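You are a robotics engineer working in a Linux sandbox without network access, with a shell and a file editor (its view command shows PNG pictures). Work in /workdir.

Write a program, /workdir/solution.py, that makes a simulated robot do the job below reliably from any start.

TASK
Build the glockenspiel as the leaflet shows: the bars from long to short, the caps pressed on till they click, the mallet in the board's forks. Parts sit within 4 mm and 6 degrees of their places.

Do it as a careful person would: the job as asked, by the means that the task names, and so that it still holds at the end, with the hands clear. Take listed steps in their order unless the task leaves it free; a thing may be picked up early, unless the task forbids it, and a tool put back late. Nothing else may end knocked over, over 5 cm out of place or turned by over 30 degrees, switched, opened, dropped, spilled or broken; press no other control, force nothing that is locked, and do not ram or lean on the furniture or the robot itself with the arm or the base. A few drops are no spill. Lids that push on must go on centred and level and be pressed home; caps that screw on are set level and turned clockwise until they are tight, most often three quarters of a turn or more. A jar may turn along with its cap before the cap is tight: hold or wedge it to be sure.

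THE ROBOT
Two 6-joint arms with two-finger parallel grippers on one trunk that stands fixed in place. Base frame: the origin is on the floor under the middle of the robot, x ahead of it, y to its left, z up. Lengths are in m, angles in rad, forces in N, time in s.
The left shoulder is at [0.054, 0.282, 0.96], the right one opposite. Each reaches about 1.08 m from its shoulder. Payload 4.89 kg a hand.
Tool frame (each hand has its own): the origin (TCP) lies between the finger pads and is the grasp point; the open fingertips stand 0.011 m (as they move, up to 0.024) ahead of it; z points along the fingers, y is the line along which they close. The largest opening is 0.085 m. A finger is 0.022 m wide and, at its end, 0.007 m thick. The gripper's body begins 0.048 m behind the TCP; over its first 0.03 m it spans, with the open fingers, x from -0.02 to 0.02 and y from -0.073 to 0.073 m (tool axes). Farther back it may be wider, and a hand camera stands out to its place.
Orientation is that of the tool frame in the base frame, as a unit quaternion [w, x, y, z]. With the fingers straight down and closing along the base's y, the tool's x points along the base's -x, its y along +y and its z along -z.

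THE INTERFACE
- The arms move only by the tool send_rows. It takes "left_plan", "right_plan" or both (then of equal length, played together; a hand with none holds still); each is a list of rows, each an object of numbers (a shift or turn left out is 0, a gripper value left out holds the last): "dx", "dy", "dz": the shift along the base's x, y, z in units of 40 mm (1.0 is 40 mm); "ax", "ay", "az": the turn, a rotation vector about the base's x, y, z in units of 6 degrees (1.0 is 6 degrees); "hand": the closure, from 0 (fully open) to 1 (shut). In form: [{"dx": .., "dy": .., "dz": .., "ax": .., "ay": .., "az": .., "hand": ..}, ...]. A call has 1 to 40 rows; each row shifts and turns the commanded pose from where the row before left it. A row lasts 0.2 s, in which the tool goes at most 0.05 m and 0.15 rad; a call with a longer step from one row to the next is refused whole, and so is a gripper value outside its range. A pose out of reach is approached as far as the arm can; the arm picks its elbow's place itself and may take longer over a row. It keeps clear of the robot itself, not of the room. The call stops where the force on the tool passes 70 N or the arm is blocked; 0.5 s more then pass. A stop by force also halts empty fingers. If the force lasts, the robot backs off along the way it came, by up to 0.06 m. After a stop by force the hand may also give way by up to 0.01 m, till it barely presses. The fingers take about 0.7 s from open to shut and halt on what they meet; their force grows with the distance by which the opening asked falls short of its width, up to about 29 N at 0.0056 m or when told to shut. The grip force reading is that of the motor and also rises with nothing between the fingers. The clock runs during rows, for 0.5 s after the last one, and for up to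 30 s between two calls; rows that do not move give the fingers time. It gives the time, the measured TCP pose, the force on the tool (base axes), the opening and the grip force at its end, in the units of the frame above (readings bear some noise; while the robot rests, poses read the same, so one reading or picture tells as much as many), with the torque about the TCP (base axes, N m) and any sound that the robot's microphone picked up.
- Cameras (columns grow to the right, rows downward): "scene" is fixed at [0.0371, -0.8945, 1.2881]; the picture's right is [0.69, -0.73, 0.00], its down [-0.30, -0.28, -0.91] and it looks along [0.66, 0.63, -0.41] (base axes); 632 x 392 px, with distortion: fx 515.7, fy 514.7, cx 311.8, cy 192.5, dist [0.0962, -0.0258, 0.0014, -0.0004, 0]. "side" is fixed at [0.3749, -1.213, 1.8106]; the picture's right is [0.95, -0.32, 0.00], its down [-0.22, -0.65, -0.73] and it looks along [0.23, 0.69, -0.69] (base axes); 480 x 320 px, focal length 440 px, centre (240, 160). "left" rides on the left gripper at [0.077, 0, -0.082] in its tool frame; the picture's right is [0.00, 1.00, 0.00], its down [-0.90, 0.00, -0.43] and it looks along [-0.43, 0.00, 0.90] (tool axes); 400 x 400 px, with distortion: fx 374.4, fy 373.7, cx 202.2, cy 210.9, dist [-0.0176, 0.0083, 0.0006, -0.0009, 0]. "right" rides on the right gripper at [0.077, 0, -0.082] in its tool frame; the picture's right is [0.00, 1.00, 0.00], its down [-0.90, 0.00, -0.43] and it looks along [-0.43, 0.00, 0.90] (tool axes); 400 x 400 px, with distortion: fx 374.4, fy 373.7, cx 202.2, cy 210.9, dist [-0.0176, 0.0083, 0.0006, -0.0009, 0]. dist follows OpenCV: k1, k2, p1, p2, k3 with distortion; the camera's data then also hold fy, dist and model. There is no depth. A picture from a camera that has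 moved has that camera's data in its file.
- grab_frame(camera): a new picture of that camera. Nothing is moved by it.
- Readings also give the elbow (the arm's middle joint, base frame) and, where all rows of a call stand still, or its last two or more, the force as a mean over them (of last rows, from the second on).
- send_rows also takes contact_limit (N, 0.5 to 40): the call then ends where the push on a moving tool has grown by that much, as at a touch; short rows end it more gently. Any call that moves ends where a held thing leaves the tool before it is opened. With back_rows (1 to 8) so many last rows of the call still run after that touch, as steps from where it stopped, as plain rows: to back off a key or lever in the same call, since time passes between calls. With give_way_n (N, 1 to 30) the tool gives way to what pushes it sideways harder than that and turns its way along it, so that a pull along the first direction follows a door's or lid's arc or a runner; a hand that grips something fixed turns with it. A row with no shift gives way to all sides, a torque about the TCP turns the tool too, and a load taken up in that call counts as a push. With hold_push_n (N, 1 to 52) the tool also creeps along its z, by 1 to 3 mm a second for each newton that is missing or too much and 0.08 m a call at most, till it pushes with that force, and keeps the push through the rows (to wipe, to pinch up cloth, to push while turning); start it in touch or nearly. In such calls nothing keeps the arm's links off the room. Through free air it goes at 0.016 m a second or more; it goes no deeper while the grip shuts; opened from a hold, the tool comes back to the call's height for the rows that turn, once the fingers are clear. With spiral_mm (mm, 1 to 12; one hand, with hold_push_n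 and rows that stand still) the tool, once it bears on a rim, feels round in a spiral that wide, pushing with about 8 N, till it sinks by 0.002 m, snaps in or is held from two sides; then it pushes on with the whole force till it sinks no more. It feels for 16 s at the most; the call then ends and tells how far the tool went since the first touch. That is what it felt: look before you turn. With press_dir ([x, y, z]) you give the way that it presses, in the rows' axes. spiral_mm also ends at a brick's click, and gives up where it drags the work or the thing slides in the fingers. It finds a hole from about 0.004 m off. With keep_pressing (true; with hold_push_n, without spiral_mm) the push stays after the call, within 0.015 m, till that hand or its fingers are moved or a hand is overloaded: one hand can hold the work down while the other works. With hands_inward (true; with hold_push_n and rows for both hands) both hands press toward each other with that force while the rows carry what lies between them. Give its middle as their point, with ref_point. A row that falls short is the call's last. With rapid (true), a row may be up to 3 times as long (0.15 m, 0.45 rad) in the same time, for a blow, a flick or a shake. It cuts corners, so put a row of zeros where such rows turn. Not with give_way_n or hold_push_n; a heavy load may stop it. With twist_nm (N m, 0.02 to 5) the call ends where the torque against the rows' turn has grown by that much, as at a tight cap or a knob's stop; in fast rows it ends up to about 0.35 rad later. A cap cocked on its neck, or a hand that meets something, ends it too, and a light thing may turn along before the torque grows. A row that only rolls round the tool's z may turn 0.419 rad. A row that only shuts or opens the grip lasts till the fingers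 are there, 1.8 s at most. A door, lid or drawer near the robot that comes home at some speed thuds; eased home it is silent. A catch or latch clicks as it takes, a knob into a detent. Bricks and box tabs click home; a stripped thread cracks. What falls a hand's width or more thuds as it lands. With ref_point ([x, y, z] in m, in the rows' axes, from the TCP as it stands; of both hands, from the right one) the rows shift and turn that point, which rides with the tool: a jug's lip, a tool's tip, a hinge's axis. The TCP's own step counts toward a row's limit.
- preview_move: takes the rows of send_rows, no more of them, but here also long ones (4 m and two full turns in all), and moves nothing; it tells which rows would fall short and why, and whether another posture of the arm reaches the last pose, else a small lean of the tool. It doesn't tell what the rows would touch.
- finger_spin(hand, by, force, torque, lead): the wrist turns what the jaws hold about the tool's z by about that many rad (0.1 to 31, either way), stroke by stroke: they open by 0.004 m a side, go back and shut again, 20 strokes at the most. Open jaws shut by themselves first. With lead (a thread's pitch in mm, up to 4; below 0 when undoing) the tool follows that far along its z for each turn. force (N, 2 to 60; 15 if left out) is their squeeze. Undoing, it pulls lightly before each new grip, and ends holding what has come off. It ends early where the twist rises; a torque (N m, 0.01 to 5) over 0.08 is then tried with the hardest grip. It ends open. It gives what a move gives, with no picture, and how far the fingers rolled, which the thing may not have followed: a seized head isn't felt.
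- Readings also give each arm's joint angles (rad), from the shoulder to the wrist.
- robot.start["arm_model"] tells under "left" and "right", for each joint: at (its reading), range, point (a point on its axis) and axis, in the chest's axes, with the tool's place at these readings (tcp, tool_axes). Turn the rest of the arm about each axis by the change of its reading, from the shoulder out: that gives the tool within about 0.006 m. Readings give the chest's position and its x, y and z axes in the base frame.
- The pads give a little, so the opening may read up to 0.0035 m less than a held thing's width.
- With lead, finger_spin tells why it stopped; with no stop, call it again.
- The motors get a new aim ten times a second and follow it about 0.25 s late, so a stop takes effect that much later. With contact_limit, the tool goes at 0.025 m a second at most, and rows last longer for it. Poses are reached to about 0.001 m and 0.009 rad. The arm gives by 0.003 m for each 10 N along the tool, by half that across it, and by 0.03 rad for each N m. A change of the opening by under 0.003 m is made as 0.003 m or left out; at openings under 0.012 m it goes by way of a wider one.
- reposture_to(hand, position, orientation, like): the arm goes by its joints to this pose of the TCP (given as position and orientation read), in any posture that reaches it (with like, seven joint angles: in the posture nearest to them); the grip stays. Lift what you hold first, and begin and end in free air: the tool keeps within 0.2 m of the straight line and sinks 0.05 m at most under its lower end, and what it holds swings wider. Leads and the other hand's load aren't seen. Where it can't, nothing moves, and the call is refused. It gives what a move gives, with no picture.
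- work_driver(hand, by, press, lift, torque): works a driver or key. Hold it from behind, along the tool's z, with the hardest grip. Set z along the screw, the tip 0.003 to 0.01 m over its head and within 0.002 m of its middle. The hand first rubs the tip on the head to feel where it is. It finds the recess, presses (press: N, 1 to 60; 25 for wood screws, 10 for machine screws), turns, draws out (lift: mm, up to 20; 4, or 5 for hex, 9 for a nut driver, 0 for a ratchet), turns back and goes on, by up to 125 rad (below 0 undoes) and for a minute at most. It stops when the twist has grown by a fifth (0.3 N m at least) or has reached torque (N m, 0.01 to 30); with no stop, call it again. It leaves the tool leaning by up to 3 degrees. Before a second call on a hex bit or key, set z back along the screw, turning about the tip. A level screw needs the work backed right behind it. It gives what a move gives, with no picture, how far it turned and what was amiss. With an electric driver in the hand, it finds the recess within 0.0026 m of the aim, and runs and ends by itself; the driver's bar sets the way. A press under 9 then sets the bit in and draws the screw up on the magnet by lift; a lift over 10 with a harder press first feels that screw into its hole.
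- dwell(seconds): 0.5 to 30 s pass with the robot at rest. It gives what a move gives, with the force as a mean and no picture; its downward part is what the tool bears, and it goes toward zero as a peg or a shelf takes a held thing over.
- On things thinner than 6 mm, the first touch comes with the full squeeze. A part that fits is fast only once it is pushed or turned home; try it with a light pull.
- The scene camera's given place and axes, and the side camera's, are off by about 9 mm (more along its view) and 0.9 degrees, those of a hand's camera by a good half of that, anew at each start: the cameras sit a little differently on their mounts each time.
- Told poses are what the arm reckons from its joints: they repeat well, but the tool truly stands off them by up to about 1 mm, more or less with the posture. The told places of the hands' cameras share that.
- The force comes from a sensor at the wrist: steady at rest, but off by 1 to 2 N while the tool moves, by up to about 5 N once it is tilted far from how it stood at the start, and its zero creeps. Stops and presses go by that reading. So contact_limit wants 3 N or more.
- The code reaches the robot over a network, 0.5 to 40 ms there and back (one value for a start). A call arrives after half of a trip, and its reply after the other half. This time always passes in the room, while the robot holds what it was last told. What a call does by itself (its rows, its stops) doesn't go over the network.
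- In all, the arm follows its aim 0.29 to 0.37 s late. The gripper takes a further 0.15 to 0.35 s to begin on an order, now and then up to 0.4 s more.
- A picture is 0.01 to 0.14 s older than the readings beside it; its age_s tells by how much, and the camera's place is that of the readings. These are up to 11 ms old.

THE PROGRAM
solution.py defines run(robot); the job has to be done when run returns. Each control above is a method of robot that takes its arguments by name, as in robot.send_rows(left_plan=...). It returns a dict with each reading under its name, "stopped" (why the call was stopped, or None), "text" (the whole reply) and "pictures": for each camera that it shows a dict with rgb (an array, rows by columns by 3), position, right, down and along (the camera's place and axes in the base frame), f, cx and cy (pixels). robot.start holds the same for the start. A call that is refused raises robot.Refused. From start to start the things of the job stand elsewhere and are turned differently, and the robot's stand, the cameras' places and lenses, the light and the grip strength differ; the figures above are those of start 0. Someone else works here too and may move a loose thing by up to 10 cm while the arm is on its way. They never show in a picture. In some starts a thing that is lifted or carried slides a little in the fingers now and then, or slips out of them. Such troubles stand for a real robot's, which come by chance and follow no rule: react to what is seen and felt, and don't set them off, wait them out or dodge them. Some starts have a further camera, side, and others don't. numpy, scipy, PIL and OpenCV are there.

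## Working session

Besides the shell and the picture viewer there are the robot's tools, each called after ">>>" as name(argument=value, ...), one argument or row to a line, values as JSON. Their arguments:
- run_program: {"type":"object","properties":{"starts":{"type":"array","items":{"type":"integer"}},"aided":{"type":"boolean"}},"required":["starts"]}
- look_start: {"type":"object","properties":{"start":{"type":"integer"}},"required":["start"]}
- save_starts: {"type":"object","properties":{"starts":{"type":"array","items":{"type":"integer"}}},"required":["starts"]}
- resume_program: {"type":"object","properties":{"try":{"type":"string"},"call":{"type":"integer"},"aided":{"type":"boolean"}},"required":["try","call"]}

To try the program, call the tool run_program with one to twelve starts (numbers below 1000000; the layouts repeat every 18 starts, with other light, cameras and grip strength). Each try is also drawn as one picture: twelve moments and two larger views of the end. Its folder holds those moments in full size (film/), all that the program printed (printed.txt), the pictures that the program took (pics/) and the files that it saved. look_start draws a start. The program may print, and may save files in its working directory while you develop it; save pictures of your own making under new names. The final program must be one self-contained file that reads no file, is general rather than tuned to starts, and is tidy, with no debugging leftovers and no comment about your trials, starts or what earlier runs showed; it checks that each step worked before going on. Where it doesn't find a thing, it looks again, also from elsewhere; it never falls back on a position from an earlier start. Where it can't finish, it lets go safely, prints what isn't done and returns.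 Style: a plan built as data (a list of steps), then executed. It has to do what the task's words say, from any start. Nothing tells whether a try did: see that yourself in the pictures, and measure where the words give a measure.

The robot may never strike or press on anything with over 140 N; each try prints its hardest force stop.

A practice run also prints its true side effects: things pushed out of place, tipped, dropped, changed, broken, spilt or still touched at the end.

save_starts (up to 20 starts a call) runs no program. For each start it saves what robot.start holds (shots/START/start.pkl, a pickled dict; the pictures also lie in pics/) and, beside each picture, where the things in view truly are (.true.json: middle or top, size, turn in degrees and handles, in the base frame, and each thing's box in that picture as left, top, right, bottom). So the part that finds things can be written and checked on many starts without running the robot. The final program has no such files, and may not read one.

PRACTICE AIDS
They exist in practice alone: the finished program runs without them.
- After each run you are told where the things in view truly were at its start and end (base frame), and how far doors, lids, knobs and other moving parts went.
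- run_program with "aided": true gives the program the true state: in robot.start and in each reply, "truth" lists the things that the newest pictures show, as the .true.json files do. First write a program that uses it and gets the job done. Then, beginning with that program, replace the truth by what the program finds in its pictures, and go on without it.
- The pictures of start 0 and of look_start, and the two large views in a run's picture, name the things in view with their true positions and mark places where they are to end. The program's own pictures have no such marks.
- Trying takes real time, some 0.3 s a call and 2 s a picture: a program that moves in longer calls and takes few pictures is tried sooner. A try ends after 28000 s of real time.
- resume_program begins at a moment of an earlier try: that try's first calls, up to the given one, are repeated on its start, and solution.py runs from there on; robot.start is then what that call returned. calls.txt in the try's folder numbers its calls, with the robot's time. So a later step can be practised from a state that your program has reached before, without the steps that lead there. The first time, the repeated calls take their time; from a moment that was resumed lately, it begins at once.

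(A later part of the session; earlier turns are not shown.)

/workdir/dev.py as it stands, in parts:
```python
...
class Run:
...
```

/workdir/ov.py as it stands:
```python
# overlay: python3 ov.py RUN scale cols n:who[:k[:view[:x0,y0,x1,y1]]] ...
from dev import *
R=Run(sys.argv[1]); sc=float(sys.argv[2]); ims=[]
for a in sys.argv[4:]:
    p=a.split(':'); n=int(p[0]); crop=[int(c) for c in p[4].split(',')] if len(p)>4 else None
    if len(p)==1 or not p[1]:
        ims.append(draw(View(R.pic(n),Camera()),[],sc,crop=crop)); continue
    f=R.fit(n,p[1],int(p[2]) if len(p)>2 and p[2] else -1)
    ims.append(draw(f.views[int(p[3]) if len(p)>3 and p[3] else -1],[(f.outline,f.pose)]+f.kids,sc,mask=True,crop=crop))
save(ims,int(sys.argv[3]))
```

>>> run_program(
  starts=[3,9,14,17,5,12],
)

```text
start 3: the program ran to its end; ended at 792 s after 520 calls; force stops 0; side effects: none; picture: runs/018_start3/film.png
truly, at the start (base frame, m): glockenspiel board middle [0.876, 0.009, 0.735], turned -96.0 degrees; red felted rail middle [0.829, -0.195, 0.739], turned -2.0 degrees; green felted rail middle [0.829, -0.28, 0.736], turned -3.0 degrees; red bar middle [0.722, 0.372, 0.734], turned -91.0 degrees; orange bar middle [0.936, 0.301, 0.734], turned -82.0 degrees; yellow bar middle [0.721, 0.262, 0.734], turned -91.0 degrees; green bar middle [0.92, 0.409, 0.734], turned -82.0 degrees; teal bar middle [0.944, 0.246, 0.734], turned -82.0 degrees; blue bar middle [0.723, 0.427, 0.734], turned -91.0 degrees; purple bar middle [0.928, 0.355, 0.734], turned -82.0 degrees; pink bar middle [0.722, 0.317, 0.734], turned -91.0 degrees; mallet middle [0.641, -0.063, 0.741], turned -92.0 degrees; pin cap middle [0.826, -0.364, 0.726], turned -106.0 degrees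; pin cap middle [0.68, -0.343, 0.726], turned -58.0 degrees; pin cap middle [0.632, -0.232, 0.726], turned 86.0 degrees; pin cap middle [0.717, -0.36, 0.726], turned 79.0 degrees
truly, at the end (base frame, m): glockenspiel board middle [0.877, 0.009, 0.735], turned -96.0 degrees; red felted rail middle [0.933, 0.004, 0.748], turned 81.0 degrees; green felted rail middle [0.858, 0.011, 0.745], turned 87.0 degrees; red bar middle [0.907, 0.119, 0.753], turned -96.0 degrees; orange bar middle [0.904, 0.088, 0.753], turned -95.0 degrees; yellow bar middle [0.901, 0.056, 0.753], turned -95.0 degrees; green bar middle [0.897, 0.024, 0.753], turned -95.0 degrees; teal bar middle [0.894, -0.008, 0.753], turned -96.0 degrees; blue bar middle [0.891, -0.04, 0.753], turned -96.0 degrees; purple bar middle [0.888, -0.071, 0.753], turned -95.0 degrees; pink bar middle [0.884, -0.104, 0.753], turned -95.0 degrees; mallet middle [0.783, 0.02, 0.746], turned -96.0 degrees; pin cap middle [0.936, 0.02, 0.763], turned -67.0 degrees; pin cap middle [0.921, -0.075, 0.763], turned 8.0 degrees; pin cap middle [0.941, 0.052, 0.763], turned 81.0 degrees; pin cap middle [0.926, -0.043, 0.763], turned 118.0 degrees
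Trying to fit the mallet: no hand gets at the mallet.

start 9: the program ran to its end; ended at 570 s after 343 calls; force stops 0; side effects: none; picture: runs/018_start9/film.png
truly, at the start (base frame, m): glockenspiel board middle [0.877, -0.016, 0.735], turned -175.0 degrees; red felted rail middle [0.861, -0.215, 0.739], turned -8.0 degrees; green felted rail middle [0.773, -0.334, 0.736], turned 172.0 degrees; red bar middle [0.716, 0.308, 0.734], turned -101.0 degrees; orange bar middle [0.948, 0.232, 0.734], turned -110.0 degrees; yellow bar middle [0.695, 0.2, 0.734], turned -101.0 degrees; green bar middle [0.985, 0.336, 0.734], turned -110.0 degrees; teal bar middle [0.929, 0.181, 0.734], turned -110.0 degrees; blue bar middle [0.727, 0.362, 0.734], turned -101.0 degrees; purple bar middle [0.966, 0.284, 0.734], turned -110.0 degrees; pink bar middle [0.705, 0.254, 0.734], turned -101.0 degrees; mallet middle [0.656, -0.082, 0.741], turned -79.0 degrees; pin cap middle [0.773, -0.453, 0.726], turned -102.0 degrees; pin cap middle [0.802, -0.492, 0.726], turned 155.0 degrees; pin cap middle [0.74, -0.477, 0.726], turned -15.0 degrees; pin cap middle [0.946, -0.416, 0.726], turned 98.0 degrees
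truly, at the end (base frame, m): glockenspiel board middle [0.873, -0.016, 0.735], turned -175.0 degrees; red felted rail middle [0.878, -0.071, 0.748], turned 2.0 degrees; green felted rail middle [0.871, 0.004, 0.745], turned -172.0 degrees; red bar middle [0.703, 0.293, 0.736], turned -121.0 degrees; orange bar middle [0.948, 0.232, 0.734], turned -110.0 degrees; yellow bar middle [0.695, 0.2, 0.734], turned -101.0 degrees; green bar middle [0.985, 0.336, 0.734], turned -110.0 degrees; teal bar middle [0.929, 0.181, 0.734], turned -110.0 degrees; blue bar middle [0.727, 0.362, 0.734], turned -101.0 degrees; purple bar middle [0.966, 0.284, 0.734], turned -110.0 degrees; pink bar middle [0.705, 0.254, 0.734], turned -101.0 degrees; mallet middle [0.656, -0.082, 0.741], turned -79.0 degrees; pin cap middle [0.773, -0.453, 0.726], turned -102.0 degrees; pin cap middle [0.802, -0.492, 0.726], turned 155.0 degrees; pin cap middle [0.74, -0.477, 0.726], turned -15.0 degrees; pin cap middle [0.946, -0.416, 0.726], turned 98.0 degrees
Trying to fit the red bar: the red bar won't go on.
Trying to fit the red bar: the red bar isn't in the hand.
Trying to fit the red bar: the red bar isn't in the hand.
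Trying to fit the red bar: the red bar won't go on.
Not done: fit the red bar; fit the orange bar; fit the yellow bar; fit the green bar; fit the teal bar; fit the blue bar; fit the purple bar; fit the pink bar; fit the cap 1; press cap 1 home; fit the cap 2; press cap 2 home; fit the cap 3; press cap 3 home; fit the cap 4; press cap 4 home; fit the cap 5; press cap 5 home; fit the cap 6; press cap 6 home; fit the cap 7; press cap 7 home; fit the cap 8; press cap 8 home; fit the mallet; check the instrument

start 14: the program ran to its end; ended at 804 s after 530 calls; force stops 0; side effects: none; picture: runs/018_start14/film.png
truly, at the start (base frame, m): glockenspiel board middle [0.886, -0.045, 0.735], turned 85.0 degrees; red felted rail middle [0.843, -0.247, 0.739], turned 0.0 degrees; green felted rail middle [0.904, -0.294, 0.736], turned 3.0 degrees; red bar middle [0.765, 0.275, 0.734], turned -96.0 degrees; orange bar middle [0.971, 0.27, 0.734], turned -76.0 degrees; yellow bar middle [0.754, 0.165, 0.734], turned -96.0 degrees; green bar middle [0.945, 0.377, 0.734], turned -76.0 degrees; teal bar middle [0.983, 0.217, 0.734], turned -76.0 degrees; blue bar middle [0.771, 0.33, 0.734], turned -96.0 degrees; purple bar middle [0.958, 0.324, 0.734], turned -76.0 degrees; pink bar middle [0.76, 0.22, 0.734], turned -96.0 degrees; mallet middle [0.706, -0.037, 0.741], turned -89.0 degrees; pin cap middle [0.749, -0.463, 0.726], turned -164.0 degrees; pin cap middle [0.703, -0.387, 0.726], turned 53.0 degrees; pin cap middle [1.091, -0.394, 0.726], turned 91.0 degrees; pin cap middle [1.009, -0.446, 0.726], turned 72.0 degrees
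truly, at the end (base frame, m): glockenspiel board middle [0.888, -0.044, 0.735], turned 85.0 degrees; red felted rail middle [0.833, -0.039, 0.748], turned 82.0 degrees; green felted rail middle [0.906, -0.045, 0.745], turned 89.0 degrees; red bar middle [0.86, -0.154, 0.753], turned -94.0 degrees; orange bar middle [0.862, -0.122, 0.753], turned -95.0 degrees; yellow bar middle [0.865, -0.091, 0.753], turned -95.0 degrees; green bar middle [0.868, -0.059, 0.753], turned -95.0 degrees; teal bar middle [0.87, -0.027, 0.753], turned -95.0 degrees; blue bar middle [0.873, 0.005, 0.753], turned -95.0 degrees; purple bar middle [0.876, 0.037, 0.753], turned -95.0 degrees; pink bar middle [0.878, 0.069, 0.753], turned -95.0 degrees; mallet middle [0.982, -0.053, 0.746], turned 85.0 degrees; pin cap middle [0.844, 0.04, 0.763], turned -78.0 degrees; pin cap middle [0.835, -0.023, 0.763], turned 139.0 degrees; pin cap middle [0.84, 0.008, 0.763], turned 132.0 degrees; pin cap middle [0.849, 0.072, 0.763], turned 127.0 degrees
Trying to fit the red bar: the red bar won't go on.

start 17: the program ran to its end; ended at 388 s after 182 calls; force stops 0; side effects: none; picture: runs/018_start17/film.png
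truly, at the start (base frame, m): glockenspiel board middle [0.66, 0.467, 0.735], turned -38.0 degrees; red felted rail middle [0.826, 0.32, 0.739], turned 47.0 degrees; green felted rail middle [0.831, 0.216, 0.736], turned 39.0 degrees; red bar middle [0.315, 0.621, 0.734], turned -46.0 degrees; orange bar middle [0.498, 0.72, 0.734], turned -51.0 degrees; yellow bar middle [0.391, 0.542, 0.734], turned -46.0 degrees; green bar middle [0.429, 0.806, 0.734], turned -51.0 degrees; teal bar middle [0.532, 0.677, 0.734], turned -51.0 degrees; blue bar middle [0.277, 0.661, 0.734], turned -46.0 degrees; purple bar middle [0.464, 0.763, 0.734], turned -51.0 degrees; pink bar middle [0.353, 0.582, 0.734], turned -46.0 degrees; mallet middle [0.524, 0.318, 0.741], turned -41.0 degrees; pin cap middle [0.718, 0.177, 0.726], turned -164.0 degrees; pin cap middle [0.676, 0.215, 0.726], turned 158.0 degrees; pin cap middle [0.943, 0.163, 0.726], turned -171.0 degrees; pin cap middle [0.83, 0.015, 0.726], turned 132.0 degrees
truly, at the end (base frame, m): glockenspiel board middle [0.66, 0.467, 0.735], turned -38.0 degrees; red felted rail middle [0.694, 0.511, 0.748], turned -41.0 degrees; green felted rail middle [0.648, 0.451, 0.745], turned -34.0 degrees; red bar middle [0.315, 0.621, 0.734], turned -46.0 degrees; orange bar middle [0.498, 0.72, 0.734], turned -51.0 degrees; yellow bar middle [0.391, 0.542, 0.734], turned -46.0 degrees; green bar middle [0.429, 0.806, 0.734], turned -51.0 degrees; teal bar middle [0.532, 0.677, 0.734], turned -51.0 degrees; blue bar middle [0.277, 0.661, 0.734], turned -46.0 degrees; purple bar middle [0.464, 0.763, 0.734], turned -51.0 degrees; pink bar middle [0.353, 0.582, 0.734], turned -46.0 degrees; mallet middle [0.524, 0.318, 0.741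], turned -41.0 degrees; pin cap middle [0.718, 0.177, 0.726], turned -164.0 degrees; pin cap middle [0.676, 0.215, 0.726], turned 158.0 degrees; pin cap middle [0.943, 0.163, 0.726], turned -171.0 degrees; pin cap middle [0.83, 0.015, 0.726], turned 132.0 degrees
Trying to fit the red bar: the left arm didn't get through (it fell short).
Trying to fit the red bar: the left arm didn't get through (it fell short).
Trying to fit the red bar: the left arm didn't get through (it fell short).
Trying to fit the red bar: the left arm didn't get through (it fell short).
Not done: fit the red bar; fit the orange bar; fit the yellow bar; fit the green bar; fit the teal bar; fit the blue bar; fit the purple bar; fit the pink bar; fit the cap 1; press cap 1 home; fit the cap 2; press cap 2 home; fit the cap 3; press cap 3 home; fit the cap 4; press cap 4 home; fit the cap 5; press cap 5 home; fit the cap 6; press cap 6 home; fit the cap 7; press cap 7 home; fit the cap 8; press cap 8 home; fit the mallet; check the instrument

start 5: the program ran to its end; ended at 719 s after 503 calls; force stops 0; side effects: none; picture: runs/018_start5/film.png
truly, at the start (base frame, m): glockenspiel board middle [0.79, -0.095, 0.735], turned -96.0 degrees; red felted rail middle [0.743, -0.314, 0.739], turned 0.0 degrees; green felted rail middle [0.728, -0.385, 0.736], turned 0.0 degrees; red bar middle [0.66, 0.23, 0.734], turned -88.0 degrees; orange bar middle [0.91, 0.205, 0.734], turned -123.0 degrees; yellow bar middle [0.664, 0.121, 0.734], turned -88.0 degrees; green bar middle [0.969, 0.297, 0.734], turned -123.0 degrees; teal bar middle [0.88, 0.159, 0.734], turned -123.0 degrees; blue bar middle [0.658, 0.285, 0.734], turned -88.0 degrees; purple bar middle [0.939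, 0.251, 0.734], turned -123.0 degrees; pink bar middle [0.662, 0.175, 0.734], turned -88.0 degrees; mallet middle [0.608, -0.099, 0.741], turned -99.0 degrees; pin cap middle [0.567, -0.325, 0.726], turned -17.0 degrees; pin cap middle [0.92, -0.48, 0.726], turned 178.0 degrees; pin cap middle [0.94, -0.301, 0.726], turned 146.0 degrees; pin cap middle [0.779, -0.484, 0.726], turned 89.0 degrees
truly, at the end (base frame, m): glockenspiel board middle [0.791, -0.094, 0.735], turned -96.0 degrees; red felted rail middle [0.847, -0.099, 0.748], turned 81.0 degrees; green felted rail middle [0.772, -0.091, 0.745], turned 87.0 degrees; red bar middle [0.822, 0.017, 0.753], turned -96.0 degrees; orange bar middle [0.818, -0.014, 0.753], turned -96.0 degrees; yellow bar middle [0.815, -0.047, 0.753], turned -96.0 degrees; green bar middle [0.812, -0.078, 0.753], turned -96.0 degrees; teal bar middle [0.808, -0.111, 0.753], turned -96.0 degrees; blue bar middle [0.805, -0.142, 0.753], turned -96.0 degrees; purple bar middle [0.802, -0.174, 0.753], turned -96.0 degrees; pink bar middle [0.798, -0.207, 0.753], turned -95.0 degrees; mallet middle [0.697, -0.083, 0.746], turned -96.0 degrees; pin cap middle [0.85, -0.083, 0.763], turned 53.0 degrees; pin cap middle [0.845, -0.115, 0.763], turned -127.0 degrees; pin cap middle [0.86, -0.02, 0.763], turned -145.0 degrees; pin cap middle [0.84, -0.146, 0.763], turned 144.0 degrees
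Trying to fit the cap 8: the fingers didn't shut on the cap 8.
Trying to fit the mallet: no hand gets at the mallet.

start 12: the program ran to its end; ended at 841 s after 568 calls; force stops 0; side effects: none; picture: runs/018_start12/film.png
truly, at the start (base frame, m): glockenspiel board middle [0.809, -0.048, 0.735], turned 95.0 degrees; red felted rail middle [0.753, -0.268, 0.739], turned 2.0 degrees; green felted rail middle [0.738, -0.308, 0.736], turned 2.0 degrees; red bar middle [0.655, 0.279, 0.734], turned -79.0 degrees; orange bar middle [0.846, 0.213, 0.734], turned -84.0 degrees; yellow bar middle [0.676, 0.171, 0.734], turned -79.0 degrees; green bar middle [0.834, 0.322, 0.734], turned -84.0 degrees; teal bar middle [0.852, 0.158, 0.734], turned -84.0 degrees; blue bar middle [0.644, 0.333, 0.734], turned -79.0 degrees; purple bar middle [0.84, 0.268, 0.734], turned -84.0 degrees; pink bar middle [0.665, 0.225, 0.734], turned -79.0 degrees; mallet middle [0.589, 0.005, 0.741], turned -91.0 degrees; pin cap middle [0.918, -0.404, 0.726], turned 25.0 degrees; pin cap middle [0.767, -0.402, 0.726], turned -8.0 degrees; pin cap middle [0.651, -0.447, 0.726], turned 152.0 degrees; pin cap middle [0.774, -0.364, 0.726], turned -13.0 degrees
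truly, at the end (base frame, m): glockenspiel board middle [0.811, -0.048, 0.735], turned 95.0 degrees; red felted rail middle [0.756, -0.052, 0.748], turned 91.0 degrees; green felted rail middle [0.83, -0.047, 0.745], turned 98.0 degrees; red bar middle [0.802, -0.162, 0.753], turned -86.0 degrees; orange bar middle [0.799, -0.129, 0.753], turned -85.0 degrees; yellow bar middle [0.796, -0.097, 0.753], turned -85.0 degrees; green bar middle [0.794, -0.066, 0.753], turned -85.0 degrees; teal bar middle [0.791, -0.034, 0.753], turned -86.0 degrees; blue bar middle [0.788, -0.003, 0.753], turned -86.0 degrees; purple bar middle [0.786, 0.029, 0.753], turned -86.0 degrees; pink bar middle [0.783, 0.062, 0.753], turned -85.0 degrees; mallet middle [0.902, -0.039, 0.751], turned 92.0 degrees; pin cap middle [0.755, -0.004, 0.763], turned 121.0 degrees; pin cap middle [0.757, -0.101, 0.763], turned 57.0 degrees; pin cap middle [0.754, 0.028, 0.763], turned -113.0 degrees; pin cap middle [0.758, -0.133, 0.763], turned 7.0 degrees
Trying to check the instrument: not seen in place: orange bar.
Trying to check the instrument: not seen in place: orange bar.
Trying to check the instrument: not seen in place: orange bar.
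Trying to check the instrument: not seen in place: orange bar.
Not done: check the instrument
```

```bash
cd /workdir; python3 dig.py 018_start3 018_start14 018_start5 018_start12 018_start9; echo; sed -n '/STEP fit the red bar/,/TROUBLE/p' runs/018_start17/log.txt | head -8| cut -c1-170;  sed -n '/STEP fit the mallet/,/STEP check/p' runs/018_start12/log.txt | grep -v -E "candidates|travel|park" | cut -c1-170 | head -30
```

```text
== 018_start3 real 919 cpu 106 snaps 8 spirals 2 relower {'green bar': 2} minsup {'rack': 0.69, 'firm': 0.88, 'ated': 0.77} seat [1.  1.3 1.6 0.8 0.7 0.5]
   #467 no hand gets at the mallet
   234 held purple bar [-0.3, -0.3, -1.9, -0.1, 0.2, -0.0] 0.98
== 018_start14 real 944 cpu 138 snaps 8 spirals 0 relower {'red bar': 4, 'yellow bar': 2} minsup {'rack': 0.62, 'firm': 0.81, 'ated': 0.78} seat [1.5 1.4 2.2 1.6 1.3 0.5]
   #135 the red bar won't go on
   114 held red bar [-0.0, 0.3, -0.2, -0.1, 4.1, -0.1] 0.94
   123 held red bar [0.0, -0.3, -0.2, -0.2, 5.6, -0.1] 0.86
   135 held red bar [0.0, 0.3, -0.1, -0.1, 4.5, 0.1] 0.75
   224 held yellow bar [-0.1, -0.2, 0.6, -1.3, 5.4, -0.9] 1.00
   498 held mallet [-0.1, -0.0, -0.1, 0.0, 0.2, -0.0] 0.38
   502 held mallet [0.2, 0.0, 0.1, 0.0, -0.4, 0.0] 0.58
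   505 held mallet [0.1, 0.0, 0.1, 0.0, -0.5, 0.0] 0.58
   508 held mallet [0.1, 0.0, 0.2, 0.0, -0.6, 0.0] 0.58
   514 held mallet [0.2, 0.0, 0.2, 0.0, -0.6, 0.0] 0.51
   519 held mallet [0.1, -0.0, 0.2, -0.0, -0.7, -0.0] 0.58
== 018_start5 real 875 cpu 108 snaps 8 spirals 0 relower {'teal bar': 2} minsup {'rack': 0.8, 'firm': 0.9, 'ated': 0.81} seat [1.8 1.5 2.  1.1 1.2 0.8]
   #405 the fingers didn't shut on the cap 8
   #451 no hand gets at the mallet
   181 held teal bar [2.0, -0.0, -0.2, -0.1, 0.5, -0.1] 0.90
== 018_start12 real 940 cpu 111 snaps 8 spirals 0 relower {'purple bar': 2} minsup {'rack': 0.76, 'firm': 0.57, 'ated': 0.57} seat [1.5 2.1 2.8 1.6 1.2 2.2]
   #470 not seen in place: orange bar
   #502 not seen in place: orange bar
   #534 not seen in place: orange bar
   #566 not seen in place: orange bar
== 018_start9 real 709 cpu 176 snaps 0 spirals 0 relower {'red bar': 10} minsup {'rack': 0.6, 'firm': 0.97, 'ated': 0.91} seat [2.  0.5 3.2 1.7 1.1 0.2]
   #143 the red bar won't go on
   #215 the red bar isn't in the hand
   #264 the red bar isn't in the hand
   #335 the red bar won't go on
   125 held red bar [1.0, -1.0, 4.1, -0.6, -4.6, -1.0] 1.00
   135 held red bar [1.3, -0.4, 4.0, -0.6, -4.3, -0.9] 1.00
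   143 held red bar [2.0, -0.6, 3.3, -0.4, -4.7, -0.8] 1.00
   198 held red bar [2.3, -0.7, 3.6, -1.2, -4.4, -1.0] 1.00
   213 held red bar [2.5, -0.6, 3.3, -1.6, -4.8, -1.7] 1.00
   258 held red bar [2.5, -0.8, 3.2, -0.6, -4.5, -1.2] 1.00
   308 held red bar [0.5, -0.6, 3.7, -0.3, -4.0, -0.9] 1.00
   316 held red bar [1.4, -1.1, 4.7, 2.1, -4.4, -1.5] 1.00
   335 held red bar [0.6, -0.5, 4.5, 1.2, -4.8, -0.7] 0.98

STEP fit the red bar after #98
plan red bar (313.3 621.7 731.6|y43.7 t0.0) left lean 15 cant -0 x -3 open 41 turns 0 0 0.0s
   #99 travel l n13  t180 [327.9 611.9 807.8] F [0.0, 0.2, 0.9] w41.3  {'left hand out of reach, approached as far as the arm can': "row 12 (row 12: the arm would meet th
TROUBLE #99 the left arm didn't get through (it fell short)
STEP fit the mallet after #436
plan mallet (586.7 3.1 730.2|y-90.2 t2.1) left lean 15 cant 6 x 36 open 23 turns 0 0 0.9s
  fit confirm mallet [440] (589.3 6.5 730.1|y-90.2 t2.1) d (-3.42 2.52 0.05|0.00 -0.01 -0.02) sup 0.57 n122
  fit confirm mallet [440] (589.4 5.1 728.2|y-90.3 t6.0) d (1.34 0.16 -1.96|0.25 -3.92 -0.06) sup 0.77 n166
   #441 pick l n1  t649 [591.4 -28.3 781.5] F [0.0, 0.2, 0.3] w23.2   
   #442 pick l n1 {'contact_limit': 5.0} t651 [591.2 -28.8 752.3] F [0.2, 1.2, 1.7] w22.9   
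   #443 pick l n1  t652 [591.1 -28.7 751.9] F [-0.2, 0.6, 1.3] w6.8   
  fit see_held mallet [444] (590.1 4.3 728.5|y-89.6 t6.9) d (0.77 0.70 0.26|0.00 -0.94 0.62) sup 1.00 n35
  fit see_held mallet [444] (590.1 4.3 728.5|y-89.6 t6.9) d (0.79 0.71 0.26|0.00 -0.95 0.62) sup 1.00 n35
  fit see_held mallet [448] (906.8 -38.6 793.9|y95.1 t0.4) d (1.22 -0.02 -0.07|0.00 0.24 -0.02) sup 1.00 n35
  fit see_held mallet [448] (906.8 -38.6 793.9|y95.1 t0.4) d (1.25 -0.02 -0.07|0.00 0.22 -0.01) sup 1.00 n35
  track 19 [448] (808.7 -49.5 717.6|y94.8 t0.0) d (-1.55 2.97 -0.23|0.00 -0.02 -0.23) sup 0.90
   #449 settle l n2  t665 [899.7  -6.9 785.2] F [-0.3, 1.4, 0.3] w6.8   
   #450 settle l n4  t667 [899.6  -7.8 784. ] F [-0.4, 1.3, 0.2] w6.8   
   #451 settle l n4  t668 [899.7  -7.3 785.3] F [-0.2, 1.6, 0.1] w6.8   
   #452 settle l n4  t670 [899.6  -7.7 784.2] F [-0.4, 1.0, 0.0] w6.8   
   #453 settle l n4  t671 [900.1  -7.5 785. ] F [-0.2, 1.7, 0.2] w6.8   
   #454 settle l n4  t673 [899.1  -7.3 784.4] F [-0.2, 1.2, 0.4] w6.8   
  fit see_held mallet [455] (903.0 -41.6 765.0|y94.7 t0.1) d (-0.14 -0.12 0.03|-0.00 -0.09 -0.11) sup 1.00 n35
  fit see_held mallet [455] (903.0 -41.6 765.0|y94.7 t0.1) d (-0.14 -0.13 0.03|-0.00 -0.09 -0.11) sup 1.00 n35
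  track 19 [448, 455] (808.6 -48.4 718.5|y95.0 t0.1) d (1.12 0.03 0.67|-0.11 -0.08 0.18) sup 0.82
   #456 settle l n1  t674 [899.8  -6.3 786.2] F [-0.1, 0.8, -0.3] w6.8   
   #457 settle l n4  t676 [899.1  -5.8 786.1] F [-0.2, 0.9, 0.7] w6.8   
   #458 settle l n4  t677 [898.9  -5.7 785.5] F [0.0, 1.4, 0.3] w6.8   
  fit see_held mallet [459] (903.2 -40.1 766.1|y95.0 t0.3) d (-0.21 -0.03 -0.00|0.00 0.02 -0.03) sup 1.00 n35
  fit see_held mallet [459] (903.2 -40.1 766.1|y95.0 t0.3) d (-0.19 -0.03 -0.00|0.00 0.01 -0.03) sup 1.00 n35
  track 19 [448, 459] (808.6 -48.3 718.5|y95.0 t0.1) d (0.06 -0.08 0.67|-0.11 -0.08 0.00) sup 0.84
   #460 lower l n1 {'contact_limit': 5.0} t680 [899.3  -5.8 764.7] F [1.0, 1.2, 1.3] w6.8   
  fit see_held mallet [461] (903.4 -40.3 745.2|y95.1 t0.4) d (-0.11 0.14 -0.01|-0.00 0.03 0.12) sup 1.00 n35
  fit see_held mallet [461] (903.4 -40.3 745.2|y95.1 t0.4) d (-0.13 0.13 -0.01|-0.00 0.06 0.11) sup 1.00 n35
```

```bash
cd /workdir && python3 - <<'EOF'
from dev import *
R=Run('018_start17'); print(R.rec[98][2]['text'][:900])
EOF
sed -n '/STEP fit the mallet/,/STEP check/p' runs/018_start12/log.txt | tail -8 | cut -c1-170; grep -E "mallet" runs/018_start12/log.txt | grep -E "candidates|seated" | cut -c1-170| head -12; grep -h "plan mallet" runs/018_start[35]/log.txt; python3 ov.py 018_start12 1.3 3 440:confirm 459:see_held 464:track 470:track:-1:0 470:track:-1:1 470:track:-1:2
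```

```text
time_s: 179.6
left_position: [0.3279, 0.6119, 0.8078]
left_orientation: [0.12, -0.338, 0.932, 0.048]
left_contact_force: [0.0, 0.2, 0.9]
left_ft_torque: [-0.02, 0.04, 0.0]
left_width: 0.0413
left_gripper_force: 0.1
left_joint angles: [-1.122, -0.007, 0.0, 2.791, 3.026, 1.471, -0.415]
left_elbow: [0.0649, 0.415, 1.385]
left hand out of reach, approached as far as the arm can: row 12 (row 12: the arm would meet the robot's body; short by 0.018 m and 0.07 rad)
right_position: [0.4393, -0.4522, 1.1295]
right_orientation: [0.001, 0.043, 0.999, 0.001]
right_contact_force: [-0.4, 0.5, 0.0]
right_ft_torque: [-0.07, -0.07, 0.01]
right_width: 0.0852
right_gripper_force: 0.1
right_joint angles: [-0.445, -0.325, 0.0, 1.873, 1.548, 1.569, -0.358]
right_elbow: [-0.06, -0.3551, 1.3628]
left joints allow a turn about the tool's z of: [2.618, -3.316]
chest position: [-0.0001, -0.0, 0.9601]
chest axes: [[
   #460 lower l n1 {'contact_limit': 5.0} t680 [899.3  -5.8 764.7] F [1.0, 1.2, 1.3] w6.8   
  fit see_held mallet [461] (903.4 -40.3 745.2|y95.1 t0.4) d (-0.11 0.14 -0.01|-0.00 0.03 0.12) sup 1.00 n35
  fit see_held mallet [461] (903.4 -40.3 745.2|y95.1 t0.4) d (-0.13 0.13 -0.01|-0.00 0.06 0.11) sup 1.00 n35
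   #462 release l n1  t681 [899.   -6.  764.3] F [-0.5, 1.4, 0.6] w14.9   
   #463 release l n4  t682 [898.8  -6.  814.5] F [-0.3, 1.9, -0.2] w14.9   
  track 20 [464] (808.9 -49.3 717.9|y95.1 t0.0) d (-1.02 -0.16 0.07|-0.01 -0.03 0.10) sup 0.90
  seated mallet [464] (1.46 2.06 -2.09|-0.06 1.00 -2.17) sup 0.86 n126
STEP check the instrument after #464
  fit candidates mallet [34, 47, 49] (584.0 3.8 739.3|y-87.9 t0.0) d (0.01 0.02 -0.02|-0.00 0.00 0.14) sup 0.63 n267
  fit candidates mallet [34, 47, 49] (583.9 3.6 738.4|y-87.9 t0.6) d (0.22 -0.11 -0.94|-0.01 0.59 -0.08) sup 0.63 n264
  fit candidates mallet [44, 34] (726.8 -260.3 739.4|y-174.1 t0.0) d (1.39 -0.31 0.04|0.00 0.00 -2.15) sup 0.60 n192
  fit candidates mallet [44, 34] (726.8 -260.3 740.9|y-174.2 t0.4) d (0.08 -0.05 1.54|0.01 -0.37 -0.08) sup 0.59 n188
  fit candidates mallet [34, 47, 44] (585.7 2.9 725.9|y-89.4 t0.0) d (-1.95 1.77 0.01|-0.00 -0.00 -1.41) sup 0.75 n325
  fit candidates mallet [34, 47, 44] (586.7 3.1 730.2|y-90.2 t2.1) d (-0.23 1.07 4.30|0.01 -2.05 -0.76) sup 0.89 n383
  fit candidates mallet [34, 47] (556.2 -44.5 724.9|y-130.8 t0.3) d (-0.05 0.05 -0.97|-0.00 -0.32 0.12) sup 0.52 n201
  seated mallet [464] (1.46 2.06 -2.09|-0.06 1.00 -2.17) sup 0.86 n126
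  seated mallet [466, 468, 470] (1.32 -1.53 0.47|0.04 1.24 -0.01) sup 0.83 n456
  seated mallet [498, 500, 502] (1.29 -1.75 -0.28|-0.01 1.05 0.08) sup 0.79 n441
  seated mallet [530, 532, 534] (1.20 -1.28 0.15|-0.05 1.10 0.04) sup 0.78 n432
  seated mallet [562, 564, 566] (1.27 -1.28 0.45|0.02 1.17 -0.00) sup 0.79 n443
plan mallet NONE (989.1 38.7 727.6|y84.3 t0.0)
plan mallet (641.1 -63.6 741.1|y-91.7 t0.0) right lean 5 cant -0 x 33 open 23 turns 0 0 0.2s
plan mallet NONE (607.2 -103.1 726.1|y-98.6 t0.0)
plan mallet (608.0 -98.5 739.7|y-98.6 t0.0) right lean 5 cant -0 x 33 open 23 turns 0 0 0.2s
```

View /workdir/v/a.png

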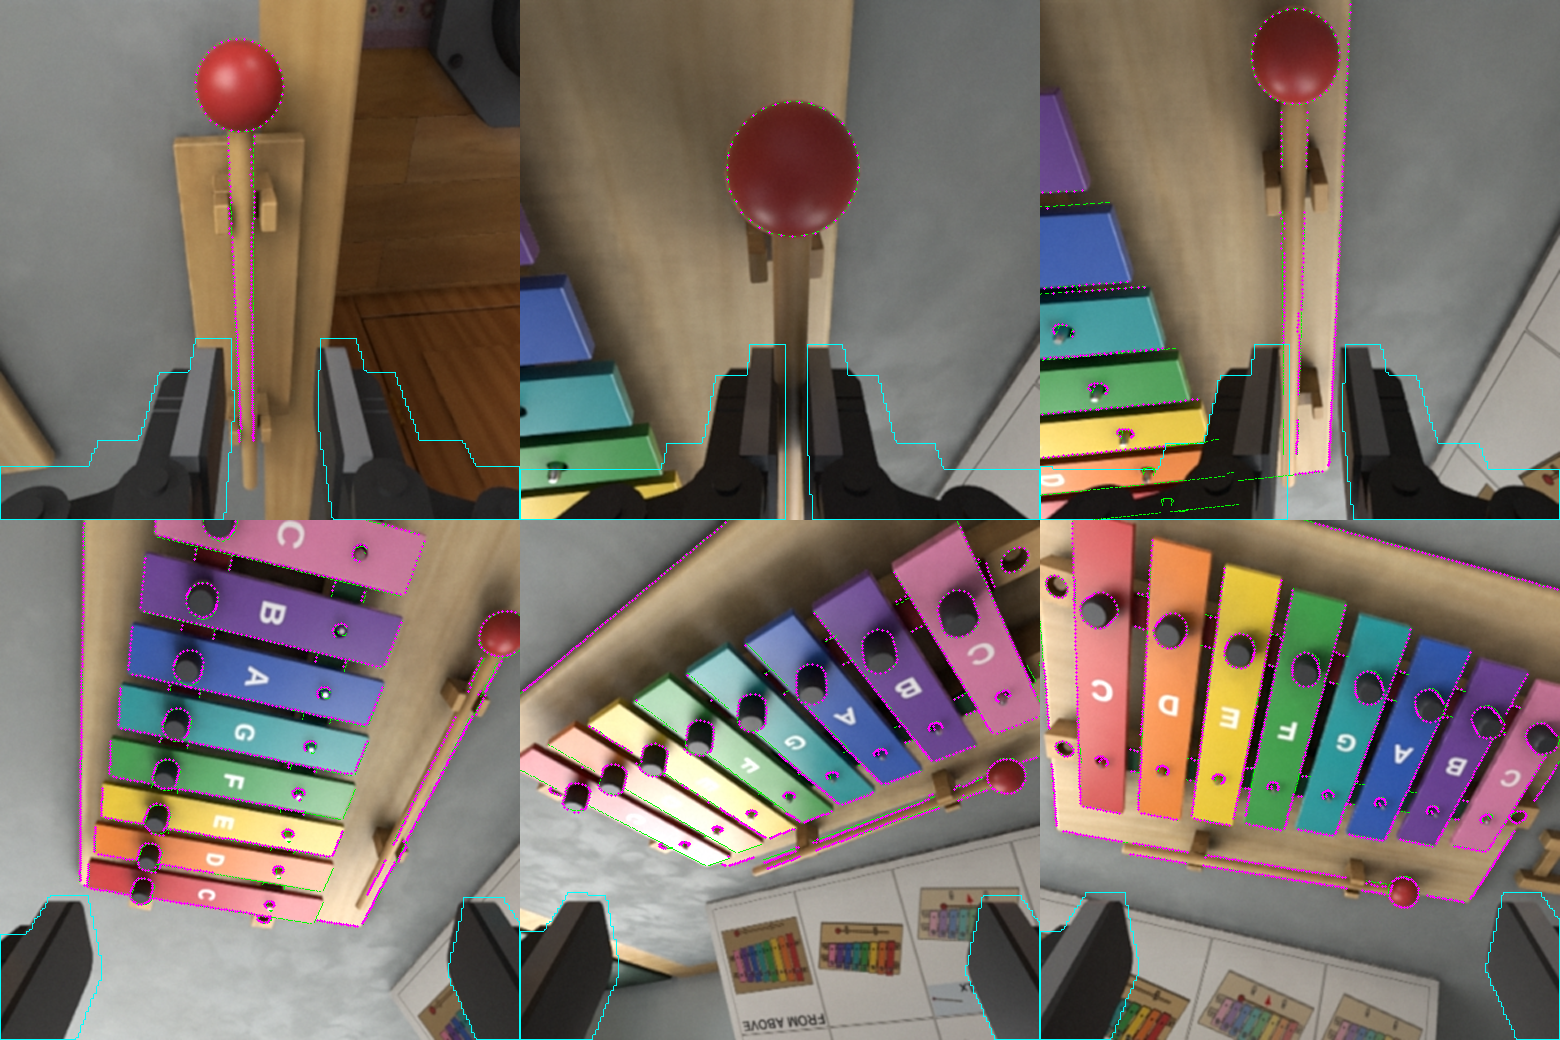

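```bash
cd /workdir && sed -n '/STEP fit the red bar/,/TROUBLE/p' runs/018_start14/log.txt | grep -v -E "candidates|travel|park|settle" | uniq -w 40 | cut -c1-150 | head -16; python3 ov.py 018_start14 2 2 112:see_held 112:track 114:see_held 109:track:-1:0 2>&1 | tail -1
```

```text
STEP fit the red bar after #94
plan red bar (765.1 274.6 730.9|y174.3 t0.0) left lean 30 cant -0 x -4 open 41 turns 180 180 0.1s
  fit confirm red bar [97] (765.1 273.8 731.6|y-5.7 t0.0) d (0.15 -0.78 0.53|-0.00 -0.03 -0.02) sup 1.00 n184
   #98 pick l n1  t178 [760.9 274.9 786.4] F [1.9, -0.9, 1.5] w41.1   
   #99 pick l n1 {'contact_limit': 5.0} t179 [760.4 274.6 755.7] F [1.5, -1.3, 1.6] w41.1   
   #100 pick l n1  t181 [760. 274. 756.] F [1.6, -0.8, 1.3] w24.7   
  fit see_held red bar [101] (765.0 272.3 731.7|y-5.8 t0.2) d (-0.02 -1.48 0.10|0.18 0.09 -0.05) sup 1.00 n167
  fit see_held red bar [104] (860.3 -154.0 800.6|y-3.8 t0.3) d (0.50 0.20 -0.24|0.07 -0.11 -0.11) sup 0.88 n152
  fit see_held red bar [104] (859.5 -153.9 800.7|y-3.8 t0.5) d (-0.32 0.20 -0.11|-0.15 -0.22 -0.10) sup 0.90 n153
  track 3 [104] (884.6 -45.3 719.2|y85.3 t0.0) d (-1.18 1.13 0.10|-0.01 0.02 -0.06) sup 0.71
  fit see_held red bar [108] (858.6 -155.3 772.5|y-4.7 t0.1) d (1.10 0.03 0.15|-0.16 0.07 0.02) sup 0.95 n158
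  track 3 [104, 108] (883.8 -45.0 719.7|y85.4 t0.1) d (0.19 0.89 0.63|-0.01 0.10 0.05) sup 0.71
  fit see_held red bar [112] (856.6 -155.0 773.0|y-4.7 t0.1) d (-0.35 -0.19 -0.19|0.10 -0.01 0.08) sup 0.93 n159
  track 3 [104, 112] (884.0 -45.1 719.5|y85.4 t0.1) d (-0.10 -0.25 0.41|-0.03 0.05 0.00) sup 0.73
   #113 lower l n1 {'contact_limit': 5.0} t198 [ 851.4 -154.1  788. ] F [2.1, -1.7, 2.5] w24.7 the force on the tool changed   
  fit see_held red bar [114] (854.7 -155.1 763.7|y-4.7 t3.8) d (-2.16 0.35 0.15|0.13 3.88 -0.09) sup 0.75 n127
IndexError: list index out of range
```

```bash
cd /workdir && python3 ov.py 018_start14 2 2 104:see_held 104:track 112:track 114:see_held && echo ok;  sed -n '/TROUBLE #135/,/STEP fit the orange/p' runs/018_start14/log.txt | grep -E "track|seated|lower|plan" | cut -c1-150; sed -n '/STEP fit the red rail/,/STEP fit the red bar/p' runs/018_start14/log.txt | grep -E "track|seated|lower|plan" | cut -c1-150
```

```text
ok
  track 3 [146, 159, 144, 157] (885.4 -44.0 719.9|y85.2 t0.1) d (1.21 -2.06 0.85|0.10 0.01 -0.25) sup 0.93
plan red bar (763.9 273.7 731.2|y174.1 t0.0) left lean 30 cant -0 x -4 open 41 turns 180 180 0.1s
  track 3 [176] (884.9 -45.3 719.3|y85.3 t0.0) d (-1.31 0.39 0.17|-0.03 -0.00 0.11) sup 0.67
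  track 3 [176, 183] (884.4 -45.2 719.5|y85.3 t0.0) d (0.09 0.50 0.38|0.02 0.01 0.02) sup 0.72
   #184 lower l n1 {'contact_limit': 5.0} t319 [ 852.6 -153.9  782. ] F [2.3, -0.9, 1.6] w24.7   
  track 4 [188] (884.4 -45.1 719.3|y85.4 t0.0) d (0.09 0.01 0.20|-0.03 0.02 0.08) sup 0.80
  seated red bar [188] (-0.51 0.16 0.13|-0.30 -0.04 0.49) sup 0.88 n162
plan red rail (841.9 -246.0 719.6|y-0.0 t0.1) right lean 5 cant -0 x -1 open 32 turns 0 0 0.1s
  track 1 [67] (885.2 -43.2 719.8|y85.4 t0.0) d (0.99 0.29 0.11|-0.01 0.00 0.15) sup 1.00
  track 1 [67, 70] (885.4 -43.1 719.5|y85.4 t0.1) d (0.11 -0.13 -0.15|-0.04 -0.03 -0.01) sup 1.00
   #71 lower r n1 {'contact_limit': 5.0} t139 [830.7 -40.8 761. ] F [0.1, 0.1, 0.5] w16.1   
  track 2 [75] (885.6 -42.5 719.7|y85.4 t0.0) d (0.65 -0.14 -0.04|-0.00 -0.00 0.06) sup 1.00
  seated red rail [75] (0.33 -0.75 -1.28|-0.55 -0.80 0.01) sup 0.99 n239
plan green rail (903.4 -292.7 719.5|y3.2 t0.0) right lean 10 cant -0 x -63 open 32 turns 0 0 0.1s
  track 2 [84] (885.1 -43.5 720.0|y85.4 t0.1) d (-1.06 0.36 0.27|0.05 -0.01 0.01) sup 0.95
  track 2 [84, 89] (885.2 -43.6 720.2|y85.4 t0.0) d (-0.06 -0.11 0.46|0.00 -0.03 -0.05) sup 0.89
   #90 lower r n1 {'contact_limit': 5.0} t165 [ 903.9 -108.5  762. ] F [0.0, -0.4, 1.6] w16.1   
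  track 3 [94] (885.8 -44.2 719.6|y85.4 t0.0) d (-0.57 -0.66 -0.08|0.00 -0.02 0.02) sup 0.92
  seated green rail [94] (1.15 0.42 0.25|-1.14 -0.14 0.13) sup 1.00 n275
```

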